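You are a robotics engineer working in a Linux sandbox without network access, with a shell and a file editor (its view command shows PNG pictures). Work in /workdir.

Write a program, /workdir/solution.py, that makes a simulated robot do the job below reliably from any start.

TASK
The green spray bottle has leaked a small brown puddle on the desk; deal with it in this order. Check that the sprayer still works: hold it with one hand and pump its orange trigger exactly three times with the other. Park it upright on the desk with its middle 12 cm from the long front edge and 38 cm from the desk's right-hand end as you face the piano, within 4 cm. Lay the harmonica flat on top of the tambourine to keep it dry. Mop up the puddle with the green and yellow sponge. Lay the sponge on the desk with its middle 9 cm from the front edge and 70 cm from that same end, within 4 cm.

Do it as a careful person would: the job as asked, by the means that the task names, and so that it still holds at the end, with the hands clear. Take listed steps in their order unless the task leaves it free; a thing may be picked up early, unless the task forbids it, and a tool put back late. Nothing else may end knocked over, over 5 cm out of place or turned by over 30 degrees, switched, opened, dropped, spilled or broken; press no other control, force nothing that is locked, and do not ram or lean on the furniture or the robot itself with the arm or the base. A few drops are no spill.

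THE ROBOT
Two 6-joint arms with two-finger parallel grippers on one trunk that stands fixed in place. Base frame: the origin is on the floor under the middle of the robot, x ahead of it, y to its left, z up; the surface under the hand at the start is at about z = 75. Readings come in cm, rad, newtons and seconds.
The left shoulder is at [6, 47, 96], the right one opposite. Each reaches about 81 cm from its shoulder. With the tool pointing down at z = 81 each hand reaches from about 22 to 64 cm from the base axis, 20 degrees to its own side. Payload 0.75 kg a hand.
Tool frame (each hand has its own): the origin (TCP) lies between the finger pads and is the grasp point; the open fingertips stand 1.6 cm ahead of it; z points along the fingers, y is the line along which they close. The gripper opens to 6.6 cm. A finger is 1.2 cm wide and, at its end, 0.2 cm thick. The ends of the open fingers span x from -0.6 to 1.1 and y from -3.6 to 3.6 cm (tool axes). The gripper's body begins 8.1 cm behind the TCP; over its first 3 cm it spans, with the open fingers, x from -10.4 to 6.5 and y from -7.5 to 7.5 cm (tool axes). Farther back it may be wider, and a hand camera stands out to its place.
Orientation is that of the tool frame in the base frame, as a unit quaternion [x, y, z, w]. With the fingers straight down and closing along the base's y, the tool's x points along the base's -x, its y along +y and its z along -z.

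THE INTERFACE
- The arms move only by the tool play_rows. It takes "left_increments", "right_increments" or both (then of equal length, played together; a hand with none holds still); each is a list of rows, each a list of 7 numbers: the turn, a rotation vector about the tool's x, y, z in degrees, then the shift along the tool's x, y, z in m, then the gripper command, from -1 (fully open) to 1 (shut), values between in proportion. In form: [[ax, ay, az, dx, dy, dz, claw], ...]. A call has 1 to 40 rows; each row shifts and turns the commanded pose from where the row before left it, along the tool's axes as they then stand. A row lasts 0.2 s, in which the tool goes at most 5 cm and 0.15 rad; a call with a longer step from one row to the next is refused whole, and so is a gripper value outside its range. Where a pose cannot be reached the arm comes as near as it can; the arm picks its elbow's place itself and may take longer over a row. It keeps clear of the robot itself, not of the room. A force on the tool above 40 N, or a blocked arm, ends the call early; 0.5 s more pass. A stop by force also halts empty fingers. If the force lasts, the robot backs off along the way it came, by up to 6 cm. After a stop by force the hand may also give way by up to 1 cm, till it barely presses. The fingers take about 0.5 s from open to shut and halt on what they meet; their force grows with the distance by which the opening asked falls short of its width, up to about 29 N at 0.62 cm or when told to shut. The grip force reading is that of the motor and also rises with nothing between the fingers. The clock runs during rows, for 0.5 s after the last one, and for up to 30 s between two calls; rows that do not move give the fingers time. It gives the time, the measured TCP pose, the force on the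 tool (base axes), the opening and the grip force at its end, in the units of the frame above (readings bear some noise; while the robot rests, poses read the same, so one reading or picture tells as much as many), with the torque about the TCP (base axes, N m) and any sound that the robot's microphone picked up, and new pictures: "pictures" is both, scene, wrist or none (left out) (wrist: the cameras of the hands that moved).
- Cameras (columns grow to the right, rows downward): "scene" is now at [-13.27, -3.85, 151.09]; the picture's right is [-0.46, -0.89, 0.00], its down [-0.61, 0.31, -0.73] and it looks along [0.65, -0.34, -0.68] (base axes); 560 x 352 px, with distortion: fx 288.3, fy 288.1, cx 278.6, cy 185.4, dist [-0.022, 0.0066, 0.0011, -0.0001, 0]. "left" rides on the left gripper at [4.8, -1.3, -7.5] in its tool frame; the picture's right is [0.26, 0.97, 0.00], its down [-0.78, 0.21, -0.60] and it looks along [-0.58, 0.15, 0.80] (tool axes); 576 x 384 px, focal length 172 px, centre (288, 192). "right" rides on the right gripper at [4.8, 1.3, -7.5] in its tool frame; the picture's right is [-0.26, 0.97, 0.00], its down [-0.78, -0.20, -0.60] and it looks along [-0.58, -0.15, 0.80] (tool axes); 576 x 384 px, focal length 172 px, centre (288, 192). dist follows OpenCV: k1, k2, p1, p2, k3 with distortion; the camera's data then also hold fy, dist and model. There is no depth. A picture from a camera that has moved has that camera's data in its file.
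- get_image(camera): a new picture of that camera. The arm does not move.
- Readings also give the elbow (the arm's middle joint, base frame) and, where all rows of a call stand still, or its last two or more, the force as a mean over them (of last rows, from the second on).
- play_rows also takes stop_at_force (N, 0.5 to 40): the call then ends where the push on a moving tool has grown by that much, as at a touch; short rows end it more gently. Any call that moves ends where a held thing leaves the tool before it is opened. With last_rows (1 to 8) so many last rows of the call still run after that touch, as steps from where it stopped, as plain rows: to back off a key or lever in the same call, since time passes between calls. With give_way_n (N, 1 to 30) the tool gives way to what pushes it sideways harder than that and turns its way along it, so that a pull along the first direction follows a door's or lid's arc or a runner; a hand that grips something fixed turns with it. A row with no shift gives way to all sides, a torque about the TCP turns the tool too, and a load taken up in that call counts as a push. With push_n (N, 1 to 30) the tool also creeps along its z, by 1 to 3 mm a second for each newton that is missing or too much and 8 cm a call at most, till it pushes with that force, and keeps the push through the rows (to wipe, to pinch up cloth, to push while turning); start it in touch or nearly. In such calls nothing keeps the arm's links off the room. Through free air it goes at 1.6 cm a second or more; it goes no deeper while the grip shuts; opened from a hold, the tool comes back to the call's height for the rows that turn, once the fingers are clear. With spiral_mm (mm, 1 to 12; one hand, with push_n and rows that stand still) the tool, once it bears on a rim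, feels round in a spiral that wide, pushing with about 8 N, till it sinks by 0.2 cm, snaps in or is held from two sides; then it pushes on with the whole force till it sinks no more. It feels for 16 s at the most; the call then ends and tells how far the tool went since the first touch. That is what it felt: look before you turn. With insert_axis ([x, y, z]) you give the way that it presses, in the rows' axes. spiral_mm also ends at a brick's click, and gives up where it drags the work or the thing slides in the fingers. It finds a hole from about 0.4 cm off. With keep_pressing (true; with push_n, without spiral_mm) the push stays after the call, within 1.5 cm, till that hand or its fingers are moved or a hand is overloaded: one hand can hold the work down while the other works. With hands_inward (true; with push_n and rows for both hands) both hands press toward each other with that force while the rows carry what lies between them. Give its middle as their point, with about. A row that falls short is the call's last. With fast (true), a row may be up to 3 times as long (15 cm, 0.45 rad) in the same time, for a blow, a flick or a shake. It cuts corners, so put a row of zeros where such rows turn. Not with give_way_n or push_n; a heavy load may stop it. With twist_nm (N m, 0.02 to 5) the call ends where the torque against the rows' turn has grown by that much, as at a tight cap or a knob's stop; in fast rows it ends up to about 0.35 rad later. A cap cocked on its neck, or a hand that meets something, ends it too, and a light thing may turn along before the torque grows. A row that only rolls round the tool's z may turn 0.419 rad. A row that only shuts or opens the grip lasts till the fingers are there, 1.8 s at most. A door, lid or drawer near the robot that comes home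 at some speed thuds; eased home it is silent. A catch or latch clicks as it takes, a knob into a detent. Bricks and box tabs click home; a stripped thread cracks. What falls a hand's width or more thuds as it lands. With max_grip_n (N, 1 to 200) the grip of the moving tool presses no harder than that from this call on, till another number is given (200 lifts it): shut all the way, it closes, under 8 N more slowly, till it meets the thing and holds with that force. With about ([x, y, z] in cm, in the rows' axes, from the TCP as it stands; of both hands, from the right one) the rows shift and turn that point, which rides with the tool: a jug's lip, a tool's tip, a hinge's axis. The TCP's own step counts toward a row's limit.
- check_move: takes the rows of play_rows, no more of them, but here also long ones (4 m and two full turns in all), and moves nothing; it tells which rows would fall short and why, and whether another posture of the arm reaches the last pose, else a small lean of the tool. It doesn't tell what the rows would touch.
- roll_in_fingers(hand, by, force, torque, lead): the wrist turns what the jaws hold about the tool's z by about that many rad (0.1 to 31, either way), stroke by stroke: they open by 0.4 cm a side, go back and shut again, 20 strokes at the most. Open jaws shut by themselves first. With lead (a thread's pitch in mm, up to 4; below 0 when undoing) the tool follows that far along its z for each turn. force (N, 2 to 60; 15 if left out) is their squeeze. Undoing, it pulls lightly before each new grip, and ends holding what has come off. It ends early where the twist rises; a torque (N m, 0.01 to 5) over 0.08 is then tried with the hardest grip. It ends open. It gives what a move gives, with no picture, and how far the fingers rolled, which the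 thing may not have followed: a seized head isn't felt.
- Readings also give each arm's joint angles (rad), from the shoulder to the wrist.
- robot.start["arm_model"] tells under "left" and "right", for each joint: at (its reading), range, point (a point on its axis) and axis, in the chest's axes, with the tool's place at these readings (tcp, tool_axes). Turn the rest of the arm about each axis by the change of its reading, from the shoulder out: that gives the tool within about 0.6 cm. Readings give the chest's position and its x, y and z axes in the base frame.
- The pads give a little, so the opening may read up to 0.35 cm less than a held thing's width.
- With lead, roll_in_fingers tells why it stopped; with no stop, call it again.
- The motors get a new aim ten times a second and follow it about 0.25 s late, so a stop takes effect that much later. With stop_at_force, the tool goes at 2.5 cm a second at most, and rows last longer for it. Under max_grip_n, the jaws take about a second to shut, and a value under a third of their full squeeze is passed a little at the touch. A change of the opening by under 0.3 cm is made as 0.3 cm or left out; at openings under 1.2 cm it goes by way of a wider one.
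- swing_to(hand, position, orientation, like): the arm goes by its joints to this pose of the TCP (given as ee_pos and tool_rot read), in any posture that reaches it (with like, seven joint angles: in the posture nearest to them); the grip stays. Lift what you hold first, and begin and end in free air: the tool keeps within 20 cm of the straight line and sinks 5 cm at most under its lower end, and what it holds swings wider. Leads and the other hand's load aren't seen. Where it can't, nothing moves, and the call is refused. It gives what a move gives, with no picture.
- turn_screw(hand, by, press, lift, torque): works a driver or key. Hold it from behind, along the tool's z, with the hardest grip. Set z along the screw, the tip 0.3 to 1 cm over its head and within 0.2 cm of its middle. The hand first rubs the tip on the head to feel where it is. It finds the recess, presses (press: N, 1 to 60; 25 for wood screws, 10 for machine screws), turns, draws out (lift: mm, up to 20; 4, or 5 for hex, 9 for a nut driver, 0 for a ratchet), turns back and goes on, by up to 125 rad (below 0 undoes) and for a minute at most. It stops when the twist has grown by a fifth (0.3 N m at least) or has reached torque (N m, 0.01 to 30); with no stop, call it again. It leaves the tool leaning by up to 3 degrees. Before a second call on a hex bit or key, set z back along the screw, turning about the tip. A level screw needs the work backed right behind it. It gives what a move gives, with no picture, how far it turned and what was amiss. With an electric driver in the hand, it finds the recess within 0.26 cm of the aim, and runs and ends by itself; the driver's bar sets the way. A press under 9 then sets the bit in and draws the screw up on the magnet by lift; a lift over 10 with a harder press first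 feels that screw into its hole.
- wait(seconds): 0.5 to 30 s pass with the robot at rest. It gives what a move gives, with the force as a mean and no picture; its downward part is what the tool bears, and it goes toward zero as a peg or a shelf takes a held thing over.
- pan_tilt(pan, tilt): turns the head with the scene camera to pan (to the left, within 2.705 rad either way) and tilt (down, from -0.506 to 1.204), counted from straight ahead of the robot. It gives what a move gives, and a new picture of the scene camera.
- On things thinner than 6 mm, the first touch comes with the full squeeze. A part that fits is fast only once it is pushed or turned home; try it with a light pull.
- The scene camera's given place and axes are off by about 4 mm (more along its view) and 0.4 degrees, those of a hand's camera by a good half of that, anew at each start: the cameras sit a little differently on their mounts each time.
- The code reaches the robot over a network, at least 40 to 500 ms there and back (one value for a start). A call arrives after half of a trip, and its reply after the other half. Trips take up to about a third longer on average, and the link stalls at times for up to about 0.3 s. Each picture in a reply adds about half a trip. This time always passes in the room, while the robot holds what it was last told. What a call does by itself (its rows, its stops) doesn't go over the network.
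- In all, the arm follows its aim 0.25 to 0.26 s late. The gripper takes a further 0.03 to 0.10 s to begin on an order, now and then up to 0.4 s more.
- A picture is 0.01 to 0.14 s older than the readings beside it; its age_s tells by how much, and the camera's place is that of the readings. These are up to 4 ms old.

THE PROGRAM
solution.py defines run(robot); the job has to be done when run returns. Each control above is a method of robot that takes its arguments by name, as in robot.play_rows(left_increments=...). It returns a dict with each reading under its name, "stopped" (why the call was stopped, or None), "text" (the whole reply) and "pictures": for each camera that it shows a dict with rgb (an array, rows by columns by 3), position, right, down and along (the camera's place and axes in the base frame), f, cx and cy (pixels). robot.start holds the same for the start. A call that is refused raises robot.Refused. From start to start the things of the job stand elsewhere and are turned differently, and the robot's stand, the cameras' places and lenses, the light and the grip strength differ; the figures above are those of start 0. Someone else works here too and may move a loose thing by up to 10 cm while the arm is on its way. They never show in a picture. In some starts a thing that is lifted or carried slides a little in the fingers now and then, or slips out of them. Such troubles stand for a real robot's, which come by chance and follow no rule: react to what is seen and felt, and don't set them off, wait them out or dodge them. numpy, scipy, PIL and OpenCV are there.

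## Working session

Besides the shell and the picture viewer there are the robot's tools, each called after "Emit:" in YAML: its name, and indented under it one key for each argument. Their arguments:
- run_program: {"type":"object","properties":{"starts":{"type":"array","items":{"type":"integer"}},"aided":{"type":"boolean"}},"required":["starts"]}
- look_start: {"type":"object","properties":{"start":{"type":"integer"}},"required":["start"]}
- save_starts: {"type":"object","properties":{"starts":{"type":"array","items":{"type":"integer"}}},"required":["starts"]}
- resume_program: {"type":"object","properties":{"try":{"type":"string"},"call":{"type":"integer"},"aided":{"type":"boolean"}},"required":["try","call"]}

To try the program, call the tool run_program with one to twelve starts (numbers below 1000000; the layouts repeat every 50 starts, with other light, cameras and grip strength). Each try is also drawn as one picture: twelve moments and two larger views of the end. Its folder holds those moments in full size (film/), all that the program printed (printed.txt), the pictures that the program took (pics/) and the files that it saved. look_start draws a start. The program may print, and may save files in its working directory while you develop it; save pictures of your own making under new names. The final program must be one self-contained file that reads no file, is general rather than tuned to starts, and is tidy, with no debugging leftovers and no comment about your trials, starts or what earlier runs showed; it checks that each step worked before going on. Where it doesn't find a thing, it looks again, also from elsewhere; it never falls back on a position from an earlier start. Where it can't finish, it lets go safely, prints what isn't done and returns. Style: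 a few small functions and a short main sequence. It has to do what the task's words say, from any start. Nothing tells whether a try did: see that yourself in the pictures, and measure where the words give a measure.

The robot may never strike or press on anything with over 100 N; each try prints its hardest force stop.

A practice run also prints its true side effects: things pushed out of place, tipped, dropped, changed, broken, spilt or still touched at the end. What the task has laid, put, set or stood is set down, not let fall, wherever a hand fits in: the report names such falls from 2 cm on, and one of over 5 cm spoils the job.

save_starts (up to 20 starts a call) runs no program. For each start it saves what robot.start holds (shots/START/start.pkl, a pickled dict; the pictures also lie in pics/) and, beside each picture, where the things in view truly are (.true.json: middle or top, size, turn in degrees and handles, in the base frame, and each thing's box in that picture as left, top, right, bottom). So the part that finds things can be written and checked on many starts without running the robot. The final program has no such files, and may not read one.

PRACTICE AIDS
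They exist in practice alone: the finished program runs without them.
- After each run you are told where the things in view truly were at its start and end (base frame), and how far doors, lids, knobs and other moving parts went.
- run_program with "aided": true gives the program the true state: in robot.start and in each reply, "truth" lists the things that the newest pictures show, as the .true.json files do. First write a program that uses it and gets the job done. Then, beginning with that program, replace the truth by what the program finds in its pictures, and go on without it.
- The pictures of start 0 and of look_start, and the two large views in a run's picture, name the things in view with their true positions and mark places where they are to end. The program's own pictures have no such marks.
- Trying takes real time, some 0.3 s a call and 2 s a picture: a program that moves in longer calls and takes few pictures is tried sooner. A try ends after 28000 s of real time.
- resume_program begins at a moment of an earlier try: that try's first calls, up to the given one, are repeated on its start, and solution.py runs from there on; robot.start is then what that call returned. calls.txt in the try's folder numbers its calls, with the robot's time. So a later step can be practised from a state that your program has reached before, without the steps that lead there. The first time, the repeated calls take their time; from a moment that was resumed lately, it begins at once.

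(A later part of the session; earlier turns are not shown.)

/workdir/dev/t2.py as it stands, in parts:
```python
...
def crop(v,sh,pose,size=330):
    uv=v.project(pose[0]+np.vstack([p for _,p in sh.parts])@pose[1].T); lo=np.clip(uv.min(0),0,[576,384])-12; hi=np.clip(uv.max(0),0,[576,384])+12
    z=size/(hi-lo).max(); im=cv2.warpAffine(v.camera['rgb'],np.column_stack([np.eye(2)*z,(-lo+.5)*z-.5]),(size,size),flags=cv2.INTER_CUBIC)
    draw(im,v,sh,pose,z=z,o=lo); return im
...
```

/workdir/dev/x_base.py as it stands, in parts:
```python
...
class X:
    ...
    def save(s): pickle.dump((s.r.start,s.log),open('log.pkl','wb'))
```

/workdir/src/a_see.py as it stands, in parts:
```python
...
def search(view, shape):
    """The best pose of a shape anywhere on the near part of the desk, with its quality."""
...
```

Emit:
run_program:
  starts: [65,62,12,115,103,109,71,77]

```text
start 65: the program ran to its end; ended at 577 s after 271 calls; force stops 0; side effects: none; picture: runs/030_start65/film.png
truly, at the start (base frame, cm): plant mister middle [30.1, -12.5, 86.2], turned -42.0 degrees; plant mister trigger middle [27.8, -10.5, 93.0], turned to -0.0 degrees (shut 0.0, open 20.0); desk front strip top [36.5, 55.0, 75.0], turned -90.0 degrees; harmonica middle [47.0, 5.0, 76.0], turned -90.0 degrees; tambourine middle [60.7, -6.2, 77.4], turned -92.0 degrees; sponge middle [40.1, 32.0, 76.6]; wireless headphones middle [61.0, 17.0, 78.7], turned -90.0 degrees
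truly, at the end (base frame, cm): plant mister middle [34.0, -22.7, 86.2], turned 60.0 degrees; plant mister trigger middle [32.5, -25.4, 93.0], turned to -0.0 degrees (shut 0.0, open 20.0); desk front strip top [36.5, 55.0, 75.0], turned -90.0 degrees; harmonica middle [53.8, -10.6, 80.9], turned -121.0 degrees; tambourine middle [55.3, -9.8, 77.4], turned -92.0 degrees; sponge middle [30.8, 9.5, 76.6]; lid middle [52.2, -55.8, 96.0], turned -90.0 degrees; water bottle middle [52.2, -55.8, 85.6], turned -90.0 degrees; water jug middle [58.0, -32.0, 82.2], turned 110.0 degrees; mug middle [61.0, 52.0, 79.7], turned -60.0 degrees; wireless headphones middle [61.0, 17.0, 78.7], turned -90.0 degrees
truly, parts that move: plant mister trigger turns from 0 (shut) to 20 (open) degrees: -0 at the start, -0 to 20 on the way, -0 at the end; b six piano key turns from 0 (shut) to 2 (open) degrees: -0 at the start, -0 to -0 on the way, -0 at the end; c seven piano key turns from 0 (shut) to 2 (open) degrees: -0 at the start, -0 to -0 on the way, -0 at the end; a six piano key turns from 0 (shut) to 2 (open) degrees: -0 at the start, -0 to -0 on the way, -0 at the end; a sharp six piano key turns from 0 (shut) to 2 (open) degrees: -0 at the start, -0 to -0 on the way, -0 at the end; g six piano key turns from 0 (shut) to 2 (open) degrees: -0 at the start, -0 to -0 on the way, -0 at the end; d six piano key turns from 0 (shut) to 2 (open) degrees: -0 at the start, -0 to -0 on the way, -0 at the end; b five piano key turns from 0 (shut) to 2 (open) degrees: -0 at the start, -0 to -0 on the way, -0 at the end
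[126] Trying to lay the harmonica on the tambourine: the tambourine has moved.
All done.

start 62: the program ran to its end; ended at 524 s after 242 calls; force stops 0; side effects: none; picture: runs/030_start62/film.png
truly, at the start (base frame, cm): plant mister middle [43.1, -19.7, 86.2], turned -56.0 degrees; plant mister trigger middle [41.4, -17.2, 93.0], turned to -0.0 degrees (shut 0.0, open 20.0); desk front strip top [36.5, 50.0, 75.0], turned -90.0 degrees; harmonica middle [47.8, 4.9, 76.0], turned 94.0 degrees; tambourine middle [60.5, -14.0, 77.4], turned -90.0 degrees; sponge middle [43.6, 17.0, 76.6]; wireless headphones middle [61.0, 12.0, 78.7], turned -90.0 degrees; water jug middle [58.0, -37.0, 82.2], turned 110.0 degrees; yellow memory stick middle [65.5, 25.0, 75.4], turned -90.0 degrees; blue memory stick middle [65.5, 29.0, 75.4], turned -90.0 degrees; lid middle [52.2, -60.8, 96.0], turned -90.0 degrees; b six piano key middle [81.8, 13.6, 83.8], turned to -0.0 degrees (shut 0.0, open 2.0); a six piano key middle [81.9, 16.1, 83.8], turned to -0.0 degrees (shut 0.0, open 2.0); c seven piano key middle [82.6, 11.4, 83.8], turned to -0.0 degrees (shut 0.0, open 2.0); g six piano key middle [82.0, 18.6, 83.8], turned to -0.0 degrees (shut 0.0, open 2.0); f six piano key middle [82.1, 21.1, 83.8], turned to -0.0 degrees (shut 0.0, open 2.0)
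truly, at the end (base frame, cm): plant mister middle [34.2, -27.7, 86.3], turned 59.0 degrees; plant mister trigger middle [32.6, -30.3, 93.0], turned to -0.0 degrees (shut 0.0, open 20.0); desk front strip top [36.5, 50.0, 75.0], turned -90.0 degrees; harmonica middle [59.7, -14.3, 80.9], turned 177.0 degrees; tambourine middle [60.5, -14.0, 77.4], turned -90.0 degrees; sponge middle [32.1, 4.1, 76.6]; water jug middle [58.0, -37.0, 82.2], turned 110.0 degrees; water bottle middle [52.2, -60.8, 85.6], turned -90.0 degrees; mug middle [61.0, 47.0, 79.7], turned -60.0 degrees; wireless headphones middle [61.1, 12.0, 78.7], turned -90.0 degrees
truly, parts that move: plant mister trigger turns from 0 (shut) to 20 (open) degrees: -0 at the start, -0 to 20 on the way, -0 at the end; b six piano key turns from 0 (shut) to 2 (open) degrees: -0 at the start, -0 to -0 on the way, -0 at the end; a six piano key turns from 0 (shut) to 2 (open) degrees: -0 at the start, -0 to -0 on the way, -0 at the end; c seven piano key turns from 0 (shut) to 2 (open) degrees: -0 at the start, -0 to -0 on the way, -0 at the end; g six piano key turns from 0 (shut) to 2 (open) degrees: -0 at the start, -0 to -0 on the way, -0 at the end; f six piano key turns from 0 (shut) to 2 (open) degrees: -0 at the start, -0 to -0 on the way, -0 at the end; a sharp six piano key turns from 0 (shut) to 2 (open) degrees: -0 at the start, -0 to -0 on the way, -0 at the end
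All done.

start 12: the program ran to its end; ended at 442 s after 228 calls; force stops 0; side effects: none; picture: runs/030_start12/film.png
truly, at the start (base frame, cm): plant mister middle [43.1, -19.7, 86.2], turned -56.0 degrees; plant mister trigger middle [41.4, -17.2, 93.0], turned to -0.0 degrees (shut 0.0, open 20.0); desk front strip top [36.5, 50.0, 75.0], turned -90.0 degrees; harmonica middle [47.8, 4.9, 76.0], turned 94.0 degrees; tambourine middle [60.5, -14.1, 77.4], turned -90.0 degrees; sponge middle [43.6, 17.0, 76.6]; wireless headphones middle [61.0, 12.0, 78.7], turned -90.0 degrees; water jug middle [58.0, -37.0, 82.2], turned 110.0 degrees; yellow memory stick middle [65.5, 25.0, 75.4], turned -90.0 degrees; blue memory stick middle [65.5, 29.0, 75.4], turned -90.0 degrees; lid middle [52.2, -60.8, 96.0], turned -90.0 degrees
truly, at the end (base frame, cm): plant mister middle [33.4, -29.0, 86.2], turned 59.0 degrees; plant mister trigger middle [31.8, -31.6, 93.0], turned to -0.0 degrees (shut 0.0, open 20.0); desk front strip top [36.5, 50.0, 75.0], turned -90.0 degrees; harmonica middle [59.7, -14.2, 80.9], turned -180.0 degrees; tambourine middle [60.5, -14.1, 77.4], turned -90.0 degrees; sponge middle [32.0, 4.4, 76.6]; water jug middle [58.0, -37.0, 82.2], turned 110.0 degrees; water bottle middle [52.2, -60.8, 85.6], turned -90.0 degrees; mug middle [61.0, 47.0, 79.7], turned -60.0 degrees
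truly, parts that move: plant mister trigger turns from 0 (shut) to 20 (open) degrees: -0 at the start, -0 to 20 on the way, -0 at the end; b six piano key turns from 0 (shut) to 2 (open) degrees: -0 at the start, -0 to -0 on the way, -0 at the end; c seven piano key turns from 0 (shut) to 2 (open) degrees: -0 at the start, -0 to -0 on the way, -0 at the end; a six piano key turns from 0 (shut) to 2 (open) degrees: -0 at the start, -0 to -0 on the way, -0 at the end; g six piano key turns from 0 (shut) to 2 (open) degrees: -0 at the start, -0 to -0 on the way, -0 at the end; a sharp six piano key turns from 0 (shut) to 2 (open) degrees: -0 at the start, -0 to -0 on the way, -0 at the end; f six piano key turns from 0 (shut) to 2 (open) degrees: -0 at the start, -0 to -0 on the way, -0 at the end
[168 352s] STOPPED stopped in row 2 (left hand): the held thing left the tool; the commanded pose is now the measured one
All done.

start 115: the program ran to its end; ended at 540 s after 268 calls; force stops 0; side effects: none; picture: runs/030_start115/film.png
truly, at the start (base frame, cm): plant mister middle [30.1, -12.5, 86.2], turned -42.0 degrees; plant mister trigger middle [27.8, -10.5, 93.0], turned to -0.0 degrees (shut 0.0, open 20.0); desk front strip top [36.5, 55.0, 75.0], turned -90.0 degrees; harmonica middle [47.0, 5.0, 76.0], turned -90.0 degrees; tambourine middle [60.7, -6.2, 77.4], turned -92.0 degrees; sponge middle [40.1, 32.0, 76.6]; wireless headphones middle [61.0, 17.0, 78.7], turned -90.0 degrees; water jug middle [58.0, -32.0, 82.2], turned 110.0 degrees
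truly, at the end (base frame, cm): plant mister middle [34.1, -23.8, 86.2], turned 60.0 degrees; plant mister trigger middle [32.5, -26.4, 93.0], turned to -0.0 degrees (shut 0.0, open 20.0); desk front strip top [36.5, 55.0, 75.0], turned -90.0 degrees; harmonica middle [59.8, -6.7, 80.9], turned -117.0 degrees; tambourine middle [60.7, -6.2, 77.4], turned -92.0 degrees; sponge middle [31.6, 9.1, 76.6]; lid middle [52.2, -55.8, 96.0], turned -90.0 degrees; water bottle middle [52.2, -55.8, 85.6], turned -90.0 degrees; water jug middle [58.0, -32.0, 82.2], turned 110.0 degrees; wireless headphones middle [61.0, 17.0, 78.7], turned -90.0 degrees; mug middle [61.0, 52.0, 79.7], turned -60.0 degrees; blue memory stick middle [65.5, 34.0, 75.4], turned -90.0 degrees
truly, parts that move: plant mister trigger turns from 0 (shut) to 20 (open) degrees: -0 at the start, -0 to 20 on the way, -0 at the end; b six piano key turns from 0 (shut) to 2 (open) degrees: -0 at the start, -0 to -0 on the way, -0 at the end; c seven piano key turns from 0 (shut) to 2 (open) degrees: -0 at the start, -0 to -0 on the way, -0 at the end; a six piano key turns from 0 (shut) to 2 (open) degrees: -0 at the start, -0 to -0 on the way, -0 at the end; a sharp six piano key turns from 0 (shut) to 2 (open) degrees: -0 at the start, -0 to -0 on the way, -0 at the end; g six piano key turns from 0 (shut) to 2 (open) degrees: -0 at the start, -0 to -0 on the way, -0 at the end; b five piano key turns from 0 (shut) to 2 (open) degrees: -0 at the start, -0 to -0 on the way, -0 at the end; c six piano key turns from 0 (shut) to 2 (open) degrees: -0 at the start, -0 to -0 on the way, -0 at the end
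[120] Trying to lay the harmonica on the tambourine: the harmonica has moved.
All done.

start 103: the program ran to its end; ended at 531 s after 286 calls; force stops 0; side effects: none; picture: runs/030_start103/film.png
truly, at the start (base frame, cm): plant mister middle [44.2, -8.6, 86.2], turned 115.0 degrees; plant mister trigger middle [45.5, -11.4, 93.0], turned to -0.0 degrees (shut 0.0, open 20.0); desk front strip top [36.5, 55.0, 75.0], turned -90.0 degrees; harmonica middle [47.7, 9.9, 76.0], turned -98.0 degrees; tambourine middle [62.4, -6.2, 77.4], turned 0.0 degrees; sponge middle [28.3, 13.6, 76.6]; water jug middle [58.0, -32.0, 82.2], turned 110.0 degrees; wireless headphones middle [61.0, 17.0, 78.7], turned -90.0 degrees; lid middle [52.2, -55.8, 96.0], turned -90.0 degrees; pencil middle [75.5, -3.5, 75.4], turned -97.0 degrees; yellow memory stick middle [65.5, 30.0, 75.4], turned -90.0 degrees
truly, at the end (base frame, cm): plant mister middle [35.2, -22.5, 86.2], turned 121.0 degrees; plant mister trigger middle [36.8, -25.2, 93.0], turned to -0.0 degrees (shut 0.0, open 20.0); desk front strip top [36.5, 55.0, 75.0], turned -90.0 degrees; harmonica middle [60.8, -7.8, 80.9], turned 15.0 degrees; tambourine middle [62.4, -6.2, 77.4], turned 0.0 degrees; sponge middle [31.8, 9.6, 76.6]; lid middle [52.2, -55.8, 96.0], turned -90.0 degrees; water bottle middle [52.2, -55.8, 85.6], turned -90.0 degrees; water jug middle [58.0, -32.0, 82.2], turned 110.0 degrees; wireless headphones middle [61.2, 17.0, 78.7], turned -89.0 degrees; mug middle [61.0, 52.0, 79.7], turned -60.0 degrees
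truly, parts that move: plant mister trigger turns from 0 (shut) to 20 (open) degrees: -0 at the start, -0 to 20 on the way, -0 at the end; b six piano key turns from 0 (shut) to 2 (open) degrees: -0 at the start, -0 to -0 on the way, -0 at the end; c seven piano key turns from 0 (shut) to 2 (open) degrees: -0 at the start, -0 to -0 on the way, -0 at the end; a six piano key turns from 0 (shut) to 2 (open) degrees: -0 at the start, -0 to -0 on the way, -0 at the end; g six piano key turns from 0 (shut) to 2 (open) degrees: -0 at the start, -0 to -0 on the way, -0 at the end; a sharp six piano key turns from 0 (shut) to 2 (open) degrees: -0 at the start, -0 to -0 on the way, -0 at the end; f six piano key turns from 0 (shut) to 2 (open) degrees: -0 at the start, -0 to -0 on the way, -0 at the end; e six piano key turns from 0 (shut) to 2 (open) degrees: -0 at the start, -0 to -0 on the way, -0 at the end
[72 129s] STOPPED stopped in row 2 (left hand): the held thing left the tool; the commanded pose is now the measured one
[87] Trying to park the spray bottle: the right arm was held back.
[93 177s] STOPPED stopped in row 12 (right hand): the held thing left the tool; the commanded pose is now the measured one
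[93] All done.

start 109: the program ran to its end; ended at 471 s after 251 calls; force stops 0; side effects: none; picture: runs/030_start109/film.png
truly, at the start (base frame, cm): plant mister middle [30.7, -11.6, 86.2], turned -96.0 degrees; plant mister trigger middle [31.0, -8.5, 93.0], turned to -0.0 degrees (shut 0.0, open 20.0); desk front strip top [36.5, 55.0, 75.0], turned -90.0 degrees; harmonica middle [47.0, 5.0, 76.0], turned -90.0 degrees; tambourine middle [60.5, -9.0, 77.4], turned -90.0 degrees; sponge middle [40.8, 22.3, 76.6]; wireless headphones middle [61.0, 17.0, 78.7], turned -90.0 degrees; water jug middle [58.0, -32.0, 82.2], turned 110.0 degrees; yellow memory stick middle [65.5, 30.0, 75.4], turned -90.0 degrees
truly, at the end (base frame, cm): plant mister middle [34.6, -22.5, 86.2], turned 74.0 degrees; plant mister trigger middle [33.7, -25.4, 93.0], turned to -0.0 degrees (shut 0.0, open 20.0); desk front strip top [36.5, 55.0, 75.0], turned -90.0 degrees; harmonica middle [59.8, -10.1, 80.9], turned 16.0 degrees; tambourine middle [60.5, -9.0, 77.4], turned -90.0 degrees; sponge middle [32.2, 9.8, 76.6]; lid middle [52.2, -55.8, 96.0], turned -90.0 degrees; water bottle middle [52.2, -55.8, 85.6], turned -90.0 degrees; water jug middle [58.0, -32.0, 82.2], turned 110.0 degrees; mug middle [61.0, 52.0, 79.7], turned -60.0 degrees; wireless headphones middle [61.0, 17.0, 78.7], turned -90.0 degrees
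truly, parts that move: plant mister trigger turns from 0 (shut) to 20 (open) degrees: -0 at the start, -0 to 20 on the way, -0 at the end; b six piano key turns from 0 (shut) to 2 (open) degrees: -0 at the start, -0 to -0 on the way, -0 at the end; c seven piano key turns from 0 (shut) to 2 (open) degrees: -0 at the start, -0 to -0 on the way, -0 at the end; a six piano key turns from 0 (shut) to 2 (open) degrees: -0 at the start, -0 to -0 on the way, -0 at the end; a sharp six piano key turns from 0 (shut) to 2 (open) degrees: -0 at the start, -0 to -0 on the way, -0 at the end; g six piano key turns from 0 (shut) to 2 (open) degrees: -0 at the start, -0 to -0 on the way, -0 at the end
All done.

start 71: the program ran to its end; ended at 366 s after 186 calls; force stops 0; side effects: none; picture: runs/030_start71/film.png
truly, at the start (base frame, cm): plant mister middle [41.8, -17.5, 86.2], turned 132.0 degrees; plant mister trigger middle [43.8, -19.8, 93.0], turned to -0.0 degrees (shut 0.0, open 20.0); desk front strip top [36.5, 50.0, 75.0], turned -90.0 degrees; harmonica middle [47.0, 0.0, 76.0], turned -90.0 degrees; tambourine middle [60.5, -14.1, 77.4], turned -90.0 degrees; sponge middle [28.3, 6.9, 76.6]; wireless headphones middle [61.0, 12.0, 78.7], turned -90.0 degrees; water jug middle [58.0, -37.0, 82.2], turned 110.0 degrees; yellow memory stick middle [65.5, 25.0, 75.4], turned -90.0 degrees; blue memory stick middle [65.5, 29.0, 75.4], turned -90.0 degrees
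truly, at the end (base frame, cm): plant mister middle [34.6, -27.7, 86.2], turned 75.0 degrees; plant mister trigger middle [33.8, -30.7, 93.0], turned to -0.0 degrees (shut 0.0, open 20.0); desk front strip top [36.5, 50.0, 75.0], turned -90.0 degrees; harmonica middle [59.3, -14.0, 80.9], turned -130.0 degrees; tambourine middle [60.5, -14.1, 77.4], turned -90.0 degrees; sponge middle [31.3, 4.9, 76.6]; water jug middle [58.0, -37.0, 82.2], turned 110.0 degrees; water bottle middle [52.2, -60.8, 85.6], turned -90.0 degrees; mug middle [61.0, 47.0, 79.7], turned -60.0 degrees
truly, parts that move: plant mister trigger turns from 0 (shut) to 20 (open) degrees: -0 at the start, -0 to 20 on the way, -0 at the end; c seven piano key turns from 0 (shut) to 2 (open) degrees: -0 at the start, -0 to -0 on the way, -0 at the end; b six piano key turns from 0 (shut) to 2 (open) degrees: -0 at the start, -0 to -0 on the way, -0 at the end; a six piano key turns from 0 (shut) to 2 (open) degrees: -0 at the start, -0 to -0 on the way, -0 at the end; g six piano key turns from 0 (shut) to 2 (open) degrees: -0 at the start, -0 to -0 on the way, -0 at the end; a sharp six piano key turns from 0 (shut) to 2 (open) degrees: -0 at the start, -0 to -0 on the way, -0 at the end; f six piano key turns from 0 (shut) to 2 (open) degrees: -0 at the start, -0 to -0 on the way, -0 at the end; e six piano key turns from 0 (shut) to 2 (open) degrees: -0 at the start, -0 to -0 on the way, -0 at the end
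All done.

start 77: the program ran to its end; ended at 399 s after 186 calls; force stops 0; side effects: none; picture: runs/030_start77/film.png
truly, at the start (base frame, cm): plant mister middle [37.9, -12.0, 86.2], turned 110.0 degrees; plant mister trigger middle [39.0, -14.9, 93.0], turned to -0.0 degrees (shut 0.0, open 20.0); desk front strip top [31.5, 50.0, 75.0], turned -90.0 degrees; harmonica middle [42.0, 0.0, 76.0], turned -90.0 degrees; tambourine middle [56.4, -12.6, 77.4], turned -91.0 degrees; sponge middle [35.2, 17.9, 76.6]; water jug middle [53.0, -37.0, 82.2], turned 110.0 degrees; lid middle [47.2, -60.8, 96.0], turned -90.0 degrees; wireless headphones middle [56.0, 12.0, 78.7], turned -90.0 degrees; water bottle middle [47.2, -60.8, 85.6], turned -90.0 degrees; pencil middle [70.5, -8.5, 75.4], turned -97.0 degrees; marker pen middle [77.5, -10.0, 75.9], turned -74.0 degrees
truly, at the end (base frame, cm): plant mister middle [30.2, -27.2, 86.2], turned 75.0 degrees; plant mister trigger middle [29.4, -30.2, 93.0], turned to -0.0 degrees (shut 0.0, open 20.0); desk front strip top [31.5, 50.0, 75.0], turned -90.0 degrees; harmonica middle [55.6, -13.7, 80.9], turned -153.0 degrees; tambourine middle [56.4, -12.6, 77.4], turned -91.0 degrees; sponge middle [27.7, 5.6, 76.6]; water jug middle [53.0, -37.0, 82.2], turned 110.0 degrees; water bottle middle [47.2, -60.8, 85.6], turned -90.0 degrees; mug middle [56.0, 47.0, 79.7], turned -60.0 degrees; blue memory stick middle [60.5, 29.0, 75.4], turned -90.0 degrees; wireless headphones middle [56.0, 12.0, 78.7], turned -90.0 degrees; yellow memory stick middle [60.5, 25.0, 75.4], turned -90.0 degrees
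truly, parts that move: plant mister trigger turns from 0 (shut) to 20 (open) degrees: -0 at the start, -0 to 20 on the way, -0 at the end; c seven piano key turns from 0 (shut) to 2 (open) degrees: -0 at the start, -0 to -0 on the way, -0 at the end; b six piano key turns from 0 (shut) to 2 (open) degrees: -0 at the start, -0 to -0 on the way, -0 at the end; a six piano key turns from 0 (shut) to 2 (open) degrees: -0 at the start, -0 to -0 on the way, -0 at the end; a sharp six piano key turns from 0 (shut) to 2 (open) degrees: -0 at the start, -0 to -0 on the way, -0 at the end; g six piano key turns from 0 (shut) to 2 (open) degrees: -0 at the start, -0 to -0 on the way, -0 at the end; f six piano key turns from 0 (shut) to 2 (open) degrees: -0 at the start, -0 to -0 on the way, -0 at the end; e six piano key turns from 0 (shut) to 2 (open) degrees: -0 at the start, -0 to -0 on the way, -0 at the end
All done.
```

```bash
cd /workdir; awk -F'[][ ]' '$2>=55 && $2<=125' runs/030_start103/notes.txt | cut -c1-220; sed -n 60,100p runs/030_start103/calls.txt | cut -c1-200
```

```text
[56 108s]   approach l [ 27.81 -12.39  91.66] miss [-0.1   0.08  0.07] lag [ 0.  -0.   0.6] F [-1. 14.  4.] w 6.60 0.20
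[57 108s] fit 57 sprayer [ 29.56 -12.34  75.77] [-112.   -3.   -4.] q 0.87
[62 113s]   approach l [ 29.89 -13.13  91.69] miss [-0.08  0.   -0.05] lag [-0.2 -0.  -2.3] F [  0. -12.  -9.] w 6.60 0.00
[63 114s]   approach l [ 30.39 -13.1   91.88] miss [-0.03 -0.26  0.02] lag [-0.1  0.2 -2.3] F [-2.  6. -6.] w 6.60 0.10
[64 115s]   relax l [ 30.36 -13.23  92.23] -> None lag [-0.  -0.1 -0.3] F [  2. -13.  -1.] w 6.60 0.00
[65 118s] SOUND click
[67 121s]   approach l [ 30.46 -12.98  92.09] miss [-0.1  -0.38 -0.19] lag [ 0.1  0.1 -0.2] F [-2. 20.  2.] w 6.60 0.00
[68 122s]   relax l [ 30.46 -13.02  92.13] -> None lag [ 0.  -0.  -0.7] F [-0. -2. -3.] w 6.60 0.10
[69 124s] SOUND click
[70 126s]   approach l [ 30.36 -12.8   92.07] miss [ 0.   -0.56 -0.17] lag [-0.1  0.2 -0.7] F [-1. 15.  0.] w 6.60 0.10
[71 127s]   relax l [ 30.37 -12.81  92.09] -> None lag [ 0.  -0.  -0.7] F [ 1. -2. -2.] w 6.60 0.10
[72 129s] STOPPED stopped in row 2 (left hand): the held thing left the tool; the commanded pose is now the measured one
[72 129s] SOUND click
[74 134s]   jaws l [ 30.26 -12.66  92.21] -> None lag [-0.1  0.1 -0.6] F [ 0.  5. -2.] w 6.55 0.00
[75 136s]   nudge l [22.08 -9.47 92.18] -> True lag [ 0.  -0.1 -1.3] F [  0. -16.  -8.] w 6.55 0.00
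[78 157s] plan right slack 4.41 grip [ 0.3  0.  20.7] z [-0.87  0.   -0.5 ] camhigh 0.87 goal [ 35.67 -20.89  75.  ] [-105.    0.    0.]
[80 159s]   approach r [ 32.31 -12.41  98.9 ] miss [-0.1   0.03  0.3 ] lag [ 0.1  0.1 -2.2] F [13. 12. -7.] w 2.35 32.90
[82 162s]   approach r [ 35.71 -21.25  99.16] miss [-0.12  0.08  0.04] lag [ 0.1  0.  -1.7] F [15.  7. -7.] w 2.35 33.50
[87 168s]   lower r [ 35.75 -20.93  98.18] -> 3.28 lag [0.4 0.3 1.3] F [ 1.  4. 18.] w 2.37 32.50
[87 168s] TROUBLE the right arm was held back
[92 174s]   approach r [ 36.73 -19.7   98.83] miss [ 0.06 -0.11  0.37] lag [-0.4 -0.2 -2.5] F [ -1.  -1. -15.] w 2.35 32.60
[93 177s] STOPPED stopped in row 12 (right hand): the held thing left the tool; the commanded pose is now the measured one
[93 177s] TROUBLE the spray bottle is not in the hand
[94 178s]   relax r [44.54 -7.77 99.31] -> None lag [-0.  -0.  -0.4] F [-12.  -6.  -4.] w 0.00 26.50
[95 181s]   jaws r [44.55 -7.78 99.33] -> None lag [ 0.  -0.  -0.4] F [-4. -2. -1.] w 6.58 0.00
[96 183s]   nudge r [ 44.58  -7.71 104.1 ] -> True lag [ 0.   0.  -1.6] F [-2. -0. -9.] w 6.58 0.00
[97 185s]   nudge r [ 44.75  -7.63 110.78] -> True lag [ 0.2  0.1 -1. ] F [ -9.  -4. -10.] w 6.58 0.10
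[102 198s] fit 102 spray bottle [42.25 -7.09 75.  ] [-67.   0.   0.] q 0.53
[102 198s] fit 102 spray bottle [42.25 -7.09 75.  ] [-67.   0.   0.] q 0.53
[102 198s] fit 102 spray bottle [42.25 -7.09 75.  ] [-67.   0.   0.] q 0.53
[102 198s] plan right slack 5.32 grip [ 0.3  0.  20.7] z [-0.71  0.   -0.71] camhigh 0.71 goal [ 34.8 -21.   75. ] [-60.   0.   0.]
[105 216s] reg [ 0.04  0.27 -0.15] [-0.22 -0.37  0.33] 0.91
[105 216s] fit 105 spray bottle [42.38 -6.9  75.  ] [-67.   0.   0.] q 0.74
[106 218s]   approach r [ 42.35  -7.04 100.48] miss [ 0.15 -0.14 -0.28] lag [-0.1  0.1 -0.5] F [6. 3. 7.] w 6.58 0.10
[107 218s] fit 107 spray bottle [42.4  -6.91 75.  ] [-68.   0.   0.] q 0.74
[108 220s]   approach r [42.44 -7.29 99.2 ] miss [ 0.08  0.11 -0.2 ] lag [-0.  -0.  -0.3] F [4. 3. 6.] w 6.58 0.10
[109 220s] fit 109 spray bottle [42.39 -6.89 75.  ] [-68.   0.   0.] q 0.77
[109 220s]   approach r [42.44 -7.29 99.2 ] miss [ 0.07  0.12 -0.2 ] lag [-0.  -0.  -0.3] F [4. 3. 6.] w 6.58 0.10
[114 225s]   lower r [42.49 -7.17 95.65] -> -0.05 lag [-0.1 -0.1 -0.2] F [4. 3. 6.] w 6.58 0.10
[115 227s]   jaws r [42.51 -7.18 95.29] -> None lag [-0.  -0.1 -0.6] F [ 1. -2.  4.] w 2.37 32.70
[118 230s]   approach r [42.56 -6.83 99.1 ] miss [-0.11 -0.2   0.1 ] lag [ 0.  -0.2 -4.3] F [ -1.   1. -15.] w 2.37 32.80
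[120 235s]   approach r [ 35.02 -21.29  98.86] miss [-0.07  0.03  0.34] lag [ 0.1 -0.1 -2.2] F [  8.   2. -11.] w 2.37 33.30
60 111.5 s play_rows
61 112.3 s play_rows
62 113.2 s play_rows
63 114.1 s play_rows
64 115.2 s play_rows
65 117.7 s play_rows
66 120.0 s play_rows
67 120.8 s play_rows
68 121.7 s play_rows
69 124.2 s play_rows
70 126.5 s play_rows
71 127.3 s play_rows
72 129.1 s play_rows
73 131.4 s play_rows
74 133.5 s play_rows
75 136.1 s play_rows
76 144.8 s play_rows
77 153.5 s play_rows
78 157.0 s play_rows
79 158.1 s play_rows
80 159.0 s play_rows
81 161.3 s play_rows
82 162.4 s play_rows
83 163.4 s play_rows
84 164.5 s play_rows
85 165.6 s play_rows
86 166.7 s play_rows
87 167.9 s play_rows
88 169.9 s play_rows
89 170.8 s play_rows
90 171.7 s play_rows
91 172.6 s play_rows
92 173.5 s play_rows
93 177.1 s play_rows
94 177.9 s play_rows
95 181.1 s play_rows
96 183.1 s play_rows
97 185.2 s play_rows
98 193.9 s play_rows
99 195.0 s play_rows
100 195.9 s swing_to
```

View /workdir/runs/030_start103/film.png

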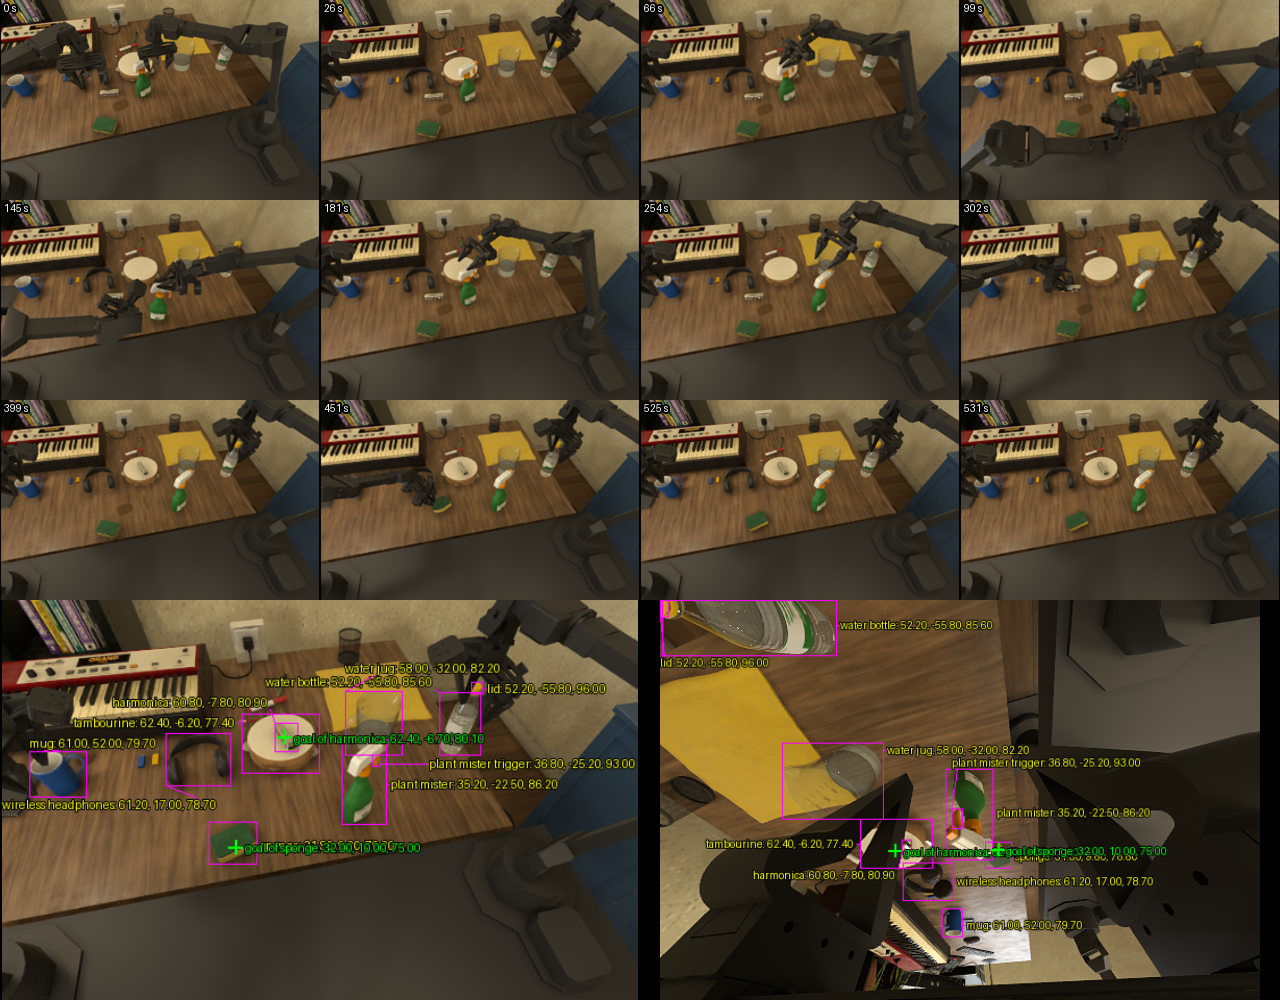

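```bash
cd /workdir; ls runs/030_start103/film; awk -F'[][ ]' '$2>=15 && $2<=56' runs/030_start103/notes.txt | cut -c1-200; python - <<'E'
from PIL import Image
import glob
fs=sorted(glob.glob('runs/030_start103/film/*'))
ims=[Image.open(f) for f in fs[3:6]]
print(ims[0].size)
w,h=ims[0].size
out=Image.new('RGB',(3*480,600))
for i,im in enumerate(ims):
    out.paste(im.crop((int(w*.38),int(h*.2),int(w*.38)+160,int(h*.2)+200)).resize((480,600),Image.LANCZOS),(i*480,0))
out.save('tmp/a.png')
E
```

```text
00_0s.png
01_26s.png
02_66s.png
03_99s.png
04_145s.png
05_181s.png
06_254s.png
07_302s.png
08_399s.png
09_451s.png
10_525s.png
11_531s.png
[15 49s]   approach r [44.81 -7.46 99.04] miss [-0.14 -0.24 -0.04] lag [ 0.   0.2 -0.2] F [14.  8.  2.] w 6.60 0.00
[16 49s] lens [ 0.27 -0.25 -0.23] 0.84
[16 49s] fit 16 spray bottle [44.53 -7.46 75.  ] [-65.   0.   0.] q 0.73
[19 52s]   approach r [44.7  -7.63 98.62] miss [-0.05 -0.1   0.38] lag [ 0.2  0.  -1.7] F [ 0.  1. -8.] w 6.60 0.10
[26 58s]   lower r [44.61 -7.73 95.68] -> -0.02 lag [0.  0.1 0.9] F [5. 2. 5.] w 6.60 0.20
[27 60s]   jaws r [44.62 -7.73 95.51] -> None lag [0.1 0.1 0.8] F [ 0. -1.  5.] w 2.38 32.80
[32 66s]   approach r [45.17 -7.2  98.74] miss [ 0.2  -0.22  0.46] lag [ 0.  -0.1 -2.6] F [ -5.  -2. -13.] w 2.37 33.20
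[33 69s]   approach r [ 32.73 -11.7   98.63] miss [-0.31 -0.09  0.57] lag [ 0.3  0.1 -1.3] F [15. 10. -8.] w 2.37 33.10
[38 90s] fit 38 spray bottle [ 34.89 -12.93  76.98] [-105.   -1.    5.] q 0.31
[39 90s] lens [0.27 0.15 0.07] 0.87
[39 90s] fit 39 sprayer [ 29.81 -13.03  75.77] [-111.   -5.   -3.] q 0.83
[41 95s]   approach l [ 25.03 -11.36  91.88] miss [-0.1   0.08  0.06] lag [-0.1 -0.  -1.8] F [ -1. -13. -10.] w 6.60 0.00
[42 95s] lens [0.26 0.09 0.05] 0.90
[42 95s] fit 42 sprayer [ 29.67 -12.62  75.68] [-112.   -4.   -3.] q 0.87
[51 104s]   approach l [ 27.29 -12.05  92.02] miss [-0.15 -0.02 -0.29] lag [ 0.1  0.3 -1.4] F [-0.  3. -4.] w 6.60 0.00
[52 104s] lens [0.34 0.11 0.08] 0.92
[52 104s] fit 52 sprayer [ 29.49 -12.46  75.71] [-112.   -4.   -4.] q 0.87
[56 108s]   approach l [ 27.81 -12.39  91.66] miss [-0.1   0.08  0.07] lag [ 0.  -0.   0.6] F [-1. 14.  4.] w 6.60 0.20
(640, 400)
```

View /workdir/tmp/a.png

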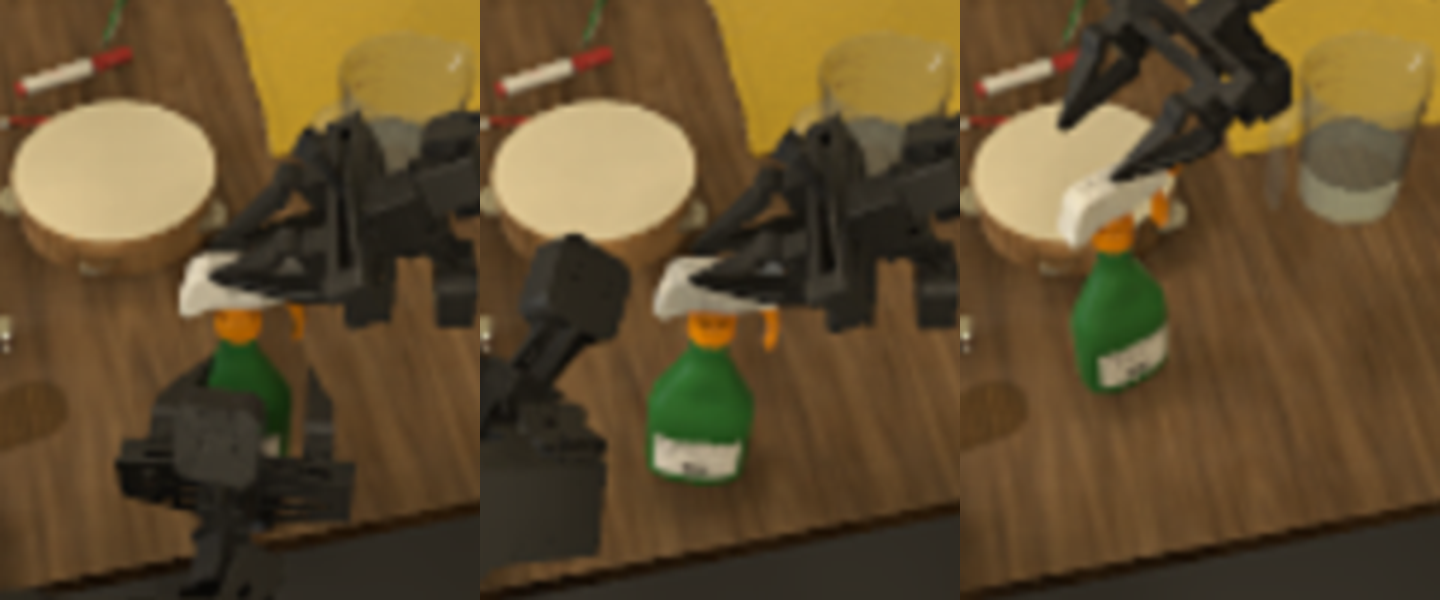

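```bash
cd /workdir; python - <<'E'
import glob,re
for d in sorted(glob.glob('runs/02[3-9]_*')+glob.glob('runs/030_*')):
    try: L=open(d+'/notes.txt').read().split('\n')
    except: continue
    out=[]
    lastr=None; first=None; spr=None; bot=None
    for i,l in enumerate(L):
        m=re.search(r'(approach|settle) r \[\s*([-\d.]+)\s+([-\d.]+)\s+([-\d.]+)',l)
        if m: lastr=[float(x) for x in m.groups()[1:]]
        m=re.search(r'fit \d+ sprayer \[\s*([-\d.]+)\s+([-\d.]+)\s+([-\d.]+)\s*\] (\[.*\]) q ([\d.]+)',l)
        if m:
            if spr is None:
                mb=re.search(r'fit \d+ spray bottle \[\s*([-\d.]+)\s+([-\d.]+)\s+([-\d.]+)\s*\] (\[.*\]) q ([\d.]+)',[x for x in L[:i] if 'spray bottle' in x and 'fit' in x][-1])
                bot=mb.groups(); hz=lastr
            spr=m.groups()
        m=re.search(r'lower (\w) .*-> ([-\d.]+)',l)
        if m and 'relax' in L[i+1] or m and 'TROUBLE' in L[i+1]: out.append(m.group(1)+m.group(2))
    if spr: print(d[5:], 'q0',bot[4],'d %.1f %.1f %.1f'%(float(spr[0])-hz[0],float(spr[1])-hz[1],float(spr[2])-hz[2]+20.7), re.sub(r'\s+',' ',spr[3]), out)
E
```

```text
023_start10 q0 0.34 d -0.1 -0.6 -1.4 [-118. -3. -2.] ['r0.7', 'r0.48', 'l0.16']
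023_start11 q0 0.20 d -2.8 -2.7 -0.5 [-108. -5. -3.] ['r0.72', 'r0.5', 'l0.06']
023_start12 q0 0.33 d 0.0 0.7 -0.7 [-118. -2. -2.] ['r1.72', 'r0.73', 'l0.71', 'r0.78', 'l0.38']
023_start13 q0 0.37 d -0.3 0.1 0.5 [-110. -2. -2.] ['r0.88', 'r0.86', 'l0.41']
023_start14 q0 0.25 d -1.0 -0.9 -0.5 [-108. -2. -1.] ['r0.8', 'r0.6', 'r0.92', 'l0.29']
023_start15 q0 0.30 d -0.2 -0.8 -0.1 [-120. -4. -2.] ['r0.66', 'l0.93', 'r1.57', 'l0.23']
023_start16 q0 0.26 d -1.6 2.1 -0.8 [-118. -4. -4.] ['r0.94', 'r0.85', 'l0.32']
023_start9 q0 0.37 d 0.5 0.5 -0.2 [-107. -2. -0.] ['r0.29', 'l0.79', 'r1.16', 'l0.37']
025_start0 q0 0.39 d 0.7 0.9 0.1 [-107. -4. -2.] ['r1.05', 'r0.52', 'l0.15']
025_start17 q0 0.29 d -1.8 -1.7 0.2 [-107. -3. -2.] ['r0.73', 'r0.67', 'l0.57']
025_start18 q0 0.31 d -3.1 -3.3 0.1 [-111. -4. -1.] ['r0.81', 'r1.02', 'l0.33']
025_start19 q0 0.28 d -0.5 -0.1 0.1 [-108. -2. -2.] ['r0.57', 'r0.2', 'l0.27']
025_start20 q0 0.22 d -1.4 -2.2 -0.1 [-108. -3. -2.] ['r0.64', 'r0.65', 'l0.13']
025_start21 q0 0.35 d -1.7 -0.9 1.5 [-108. -2. -3.] ['r0.27', 'r0.58', 'l0.48']
025_start22 q0 0.21 d 3.4 2.6 -0.5 [-108. -2. -1.] ['r0.54', 'r0.7', 'r0.85', 'l0.2']
025_start9 q0 0.35 d 0.6 0.7 -2.4 [-108. -3. -1.] ['r2.4', 'l0.71', 'r0.32', 'l0.28']
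026_start23 q0 0.34 d -0.9 -0.7 -0.2 [-108. -5. -1.] ['r0.71', 'r0.79', 'l0.3', 'l0.3', 'l0.35', 'l0.6', 'l0.37']
026_start24 q0 0.35 d -0.4 -0.5 0.3 [-119. -3. -2.] ['r0.75', 'r0.55', 'r1.04', 'l0.19']
026_start25 q0 0.33 d 0.8 0.6 0.2 [-110. -2. -3.] ['r0.8', 'r0.79']
026_start26 q0 0.34 d -2.2 -2.3 0.1 [-119. -5. -2.] ['r0.94', 'r0.66', 'l0.15']
026_start27 q0 0.25 d 1.4 1.8 -0.4 [-108. -2. -3.] ['r1.61', 'r1.07', 'l0.17']
026_start29 q0 0.24 d 0.3 0.7 -1.7 [-118. -2. -2.] ['r0.74', 'r0.52', 'l0.1']
029_start23 q0 0.32 d -1.1 -1.2 -0.3 [-108. -5. -1.] ['r0.75', 'r0.88', 'l0.33']
029_start28 q0 0.28 d 0.1 -0.8 -0.0 [-108. -1. -1.] ['r0.53', 'r0.68', 'l0.11']
029_start51 q0 0.21 d -1.5 -2.3 -0.3 [-107. -3. -3.] ['r0.79', 'l0.83', 'r0.61', 'l0.14']
029_start53 q0 0.27 d -1.3 -2.0 0.4 [-107. -3. -3.] ['r0.73', 'l0.93', 'r0.67', 'l0.23']
029_start59 q0 0.32 d 1.4 0.6 -0.1 [-106. -4. -0.] ['r0.25', 'l0.65', 'r0.24', 'l0.18']
029_start62 q0 0.38 d -0.2 1.0 -2.1 [-118. -1. -3.] ['r2.55', 'r1.11', 'r1.26', 'r1.79', 'l0.39']
029_start65 q0 0.26 d -0.2 -0.9 -0.5 [-119. -3. -2.] ['r0.67', 'l0.41', 'r0.32']
029_start66 q0 0.38 d 1.3 -0.1 -0.9 [-117. -3. -0.] ['r0.72', 'r0.74', 'l0.14']
029_start75 q0 0.26 d 1.4 -0.7 -0.6 [-107. -2. -1.] ['r0.94', 'r0.74', 'r0.72', 'l0.14']
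029_start78 q0 0.31 d -0.1 -0.6 0.3 [-108. -3. -1.] ['r0.62', 'r0.67', 'l0.44']
030_start103 q0 0.31 d -3.2 -0.6 -2.2 [-112. -3. -4.] ['r3.28', 'r0.32', 'l0.99', 'r0.73', 'l0.12']
030_start109 q0 0.33 d 1.0 1.5 -0.3 [-108. -0. -1.] ['r0.47', 'l1.22', 'r0.68', 'l0.27']
030_start115 q0 0.35 d -0.6 -0.6 0.3 [-120. -3. -2.] ['r0.77', 'l0.7', 'l0.7', 'r0.95', 'l0.13']
030_start12 q0 0.33 d -0.1 0.7 -0.5 [-118. -2. -3.] ['r0.73', 'l0.57', 'r0.77', 'l0.35']
030_start62 q0 0.38 d -0.1 0.6 -0.5 [-118. -2. -2.] ['r0.85', 'r0.8', 'l0.66', 'r0.86', 'l0.42']
030_start65 q0 0.27 d -0.2 -0.9 -0.4 [-119. -3. -2.] ['r0.69', 'l0.52', 'r0.49', 'r0.83', 'l0.15']
030_start71 q0 0.27 d -1.1 -1.9 0.7 [-109. -1. -1.] ['r0.17', 'r0.28', 'l0.09']
030_start77 q0 0.29 d 1.8 0.3 -0.9 [-107. -3. -2.] ['r1.28', 'r1.23', 'l0.42']
```

```bash
cd /workdir; cp -r src src_v30; cat dev/ed.py; awk -F'[][ ]' '$2>=125 && $2<=150' runs/026_start25/notes.txt | cut -c1-200 | head -40; cat dev/edge3.py
```

```text
def edit(name, *pairs):
    p='/workdir/src/'+name; s=open(p).read()
    for old,new in pairs:
        assert s.count(old)==1,(s.count(old),old); s=s.replace(old,new)
    open(p,'w').write(s)
[125 265s]   nudge r [ 33.32 -10.64  82.26] -> True lag [-0.1 -0.5 -1.5] F [ 1.  1. -8.] w 4.83 0.00
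[126 267s]   nudge r [ 33.49 -10.41  88.19] -> True lag [ 0.1 -0.2 -1.6] F [-0. -1. -8.] w 4.83 0.00
[128 274s] fit 128 spray bottle [ 35.12 -27.64  75.  ] [-104.    0.    0.] q 0.50
[128 274s] fit 128 harmonica [ 33.57 -10.6   75.  ] [-61.   0.   0.] q 0.82
[128 274s] plan right slack 3.12 grip [-2.   0.   2.1] z [ 0.42  0.   -0.91] camhigh 0.42 goal [ 59.71 -15.31  79.8 ] [0. 0. 0.]
[130 288s] lens [ 0.53  0.   -0.38] 0.91
[130 288s] reg [-0.02 -0.14 -0.07] [ 0.79  0.64 -0.21] 0.78
[130 288s] fit 130 harmonica [ 33.25 -10.43  75.  ] [-63.   0.   0.] q 0.83
[131 291s]   jaws r [32.85 -8.98 85.07] -> None lag [0.3 0.  0. ] F [-1. -2.  3.] w 4.80 0.00
[132 293s]   settle r [32.78 -8.73 81.71] miss [-0.43  0.08 -0.11] lag [ 0.4 -0.2  0.1] F [ -8. -16.   3.] w 4.80 0.00
[133 293s] fit 133 harmonica [ 33.32 -10.48  75.  ] [-64.   0.   0.] q 0.72
[134 294s]   settle r [32.67 -8.38 80.82] miss [-0.24 -0.3  -0.42] lag [0.7 0.1 0.6] F [1. 3. 4.] w 4.80 0.00
[135 294s] fit 135 harmonica [ 33.33 -10.42  75.  ] [-63.   0.   0.] q 0.74
[136 296s]   settle r [32.52 -8.51 80.31] miss [-0.1  -0.13  0.09] lag [0.7 0.3 0.4] F [2. 2. 4.] w 4.80 0.10
[140 299s]   lower r [32.25 -8.86 76.9 ] -> -0.2 lag [ 0.5 -0.1  0.2] F [ -6. -12.   6.] w 4.80 0.00
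[141 302s]   jaws r [32.31 -8.78 76.91] -> None lag [ 0.5 -0.   0.2] F [0. 1. 6.] w 2.70 32.60
[142 304s] STOPPED stopped in row 7 (right hand): the held thing left the tool; the commanded pose is now the measured one
[142 304s] TROUBLE the right arm was held back
[143 305s]   relax r [32.   -9.13 84.37] -> None lag [-0.  -0.1 -0.7] F [ 4.  6. -4.] w 0.00 24.20
[144 307s]   jaws r [31.93 -9.26 84.46] -> None lag [-0.1 -0.2 -0.6] F [ 2.  3. -2.] w 4.80 0.10
[145 310s]   nudge r [31.92 -9.28 89.68] -> True lag [-0.1 -0.2 -1.4] F [ 0. -1. -9.] w 4.80 0.00
[146 312s]   nudge r [31.96 -8.98 95.75] -> True lag [-0.1  0.1 -1.3] F [-0. -1. -7.] w 4.80 0.10
[149 321s] fit 149 spray bottle [ 35.09 -27.62  75.  ] [-104.    0.    0.] q 0.49
[149 321s] fit 149 tambourine [ 60.93 -14.36  75.  ] [1. 0. 0.] q 0.91
[149 321s] fit 149 harmonica [59.01 19.08 75.  ] [-175.    0.    0.] q 0.50
[150 321s] reg [-0.15  0.28  0.01] [-0.04 -0.02  0.03] 0.84
[150 321s] fit 150 harmonica [29.24 50.05 75.  ] [-166.    0.    0.] q 1.00
[150 321s] plan right slack -inf
[150 321s] stains 78.12
[150 321s] plan right slack 1.70 grip [-2.   0.   2.1] z [ 0.26  0.   -0.97] camhigh 0.26 goal [ 59.73 -15.26  79.8 ] [15.  0.  0.]
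[150 321s] plan right slack 0.70 grip [-2.   0.   2.1] z [ 0.26  0.   -0.97] camhigh 0.26 goal [ 59.73 -15.26  79.8 ] [0. 0. 0.]
[150 321s] plan right slack 0.28 grip [2.  0.  2.1] z [-0.26  0.   -0.97] camhigh 0.26 goal [ 59.73 -15.26  79.8 ] [-165.    0.    0.]
[150 321s] plan right slack 1.70 grip [2.  0.  2.1] z [-0.26  0.   -0.97] camhigh 0.26 goal [ 59.73 -15.26  79.8 ] [-165.    0.    0.]
[150 321s] plan right slack 3.12 grip [2.  0.  2.1] z [-0.42  0.   -0.91] camhigh 0.42 goal [ 59.73 -15.26  79.8 ] [180.   0.   0.]
[150 321s] plan right slack 3.12 grip [2.  0.  2.1] z [-0.42  0.   -0.91] camhigh 0.42 goal [ 59.73 -15.26  79.8 ] [180.   0.   0.]
[150 321s] plan right slack 1.70 grip [2.  0.  2.1] z [-0.26  0.   -0.97] camhigh 0.26 goal [ 59.73 -15.26  79.8 ] [-165.    0.    0.]
[150 321s] plan right slack 0.70 grip [2.  0.  2.1] z [-0.26  0.   -0.97] camhigh 0.26 goal [ 59.73 -15.26  79.8 ] [180.   0.   0.]
[150 321s] plan right slack 0.28 grip [-2.   0.   2.1] z [ 0.26  0.   -0.97] camhigh 0.26 goal [ 59.73 -15.26  79.8 ] [15.  0.  0.]
[150 321s] plan right slack 1.70 grip [-2.   0.   2.1] z [ 0.26  0.   -0.97] camhigh 0.26 goal [ 59.73 -15.26  79.8 ] [15.  0.  0.]
[150 321s] plan right slack 3.12 grip [-2.   0.   2.1] z [ 0.42  0.   -0.91] camhigh 0.42 goal [ 59.73 -15.26  79.8 ] [0. 0. 0.]
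import sys,glob,pickle,time; sys.path[:0]=['dev','src']
import numpy as np, cv2, a_see as S
from a_see import *
np.set_printoptions(precision=1,suppress=True,linewidth=200)
st,log,f=pickle.load(open('runs/027_start25/log.pkl','rb')); g=S.View(st['pictures']['right']).gain
vs=[S.View(l[2]['pictures']['scene']) for l in log if 'scene' in (l[2].get('pictures') or {})]
hs=[S.View(l[2]['pictures']['right'],g) for l in log if 'right' in (l[2].get('pictures') or {})][:2]
rng=np.random.default_rng(0)
for name,parts in (('stripes',ON_EDGE.shape.parts),('wide',[("plain", block(6.0, 2.0, 2.5, 2.6)),*[("glint", block(4.6, 0.3, 2.7, 2.8) + [0, y, 0]) for y in (-0.7, 0.7)]])):
  sh=ON_EDGE.shape._replace(parts=parts)
  for v in vs+hs:
    out=[]
    for k in range(3):
        c=np.array([30,-10.5])+rng.uniform(-3,3,2); t=time.time()
        p,q=best_fit(v,sh,grid((c[0]-6,c[0]+6),(c[1]-6,c[1]+6),1.5).reshape(-1,3)); out.append('%s %d %.2f %.1fs'%(p[0][:2],heading(p)%180,q,time.time()-t))
    p,q=best_fit(v,sh,grid((38,50),(-10,2),1.5).reshape(-1,3))
    print(name,*out,'| empty %.2f'%q)
```

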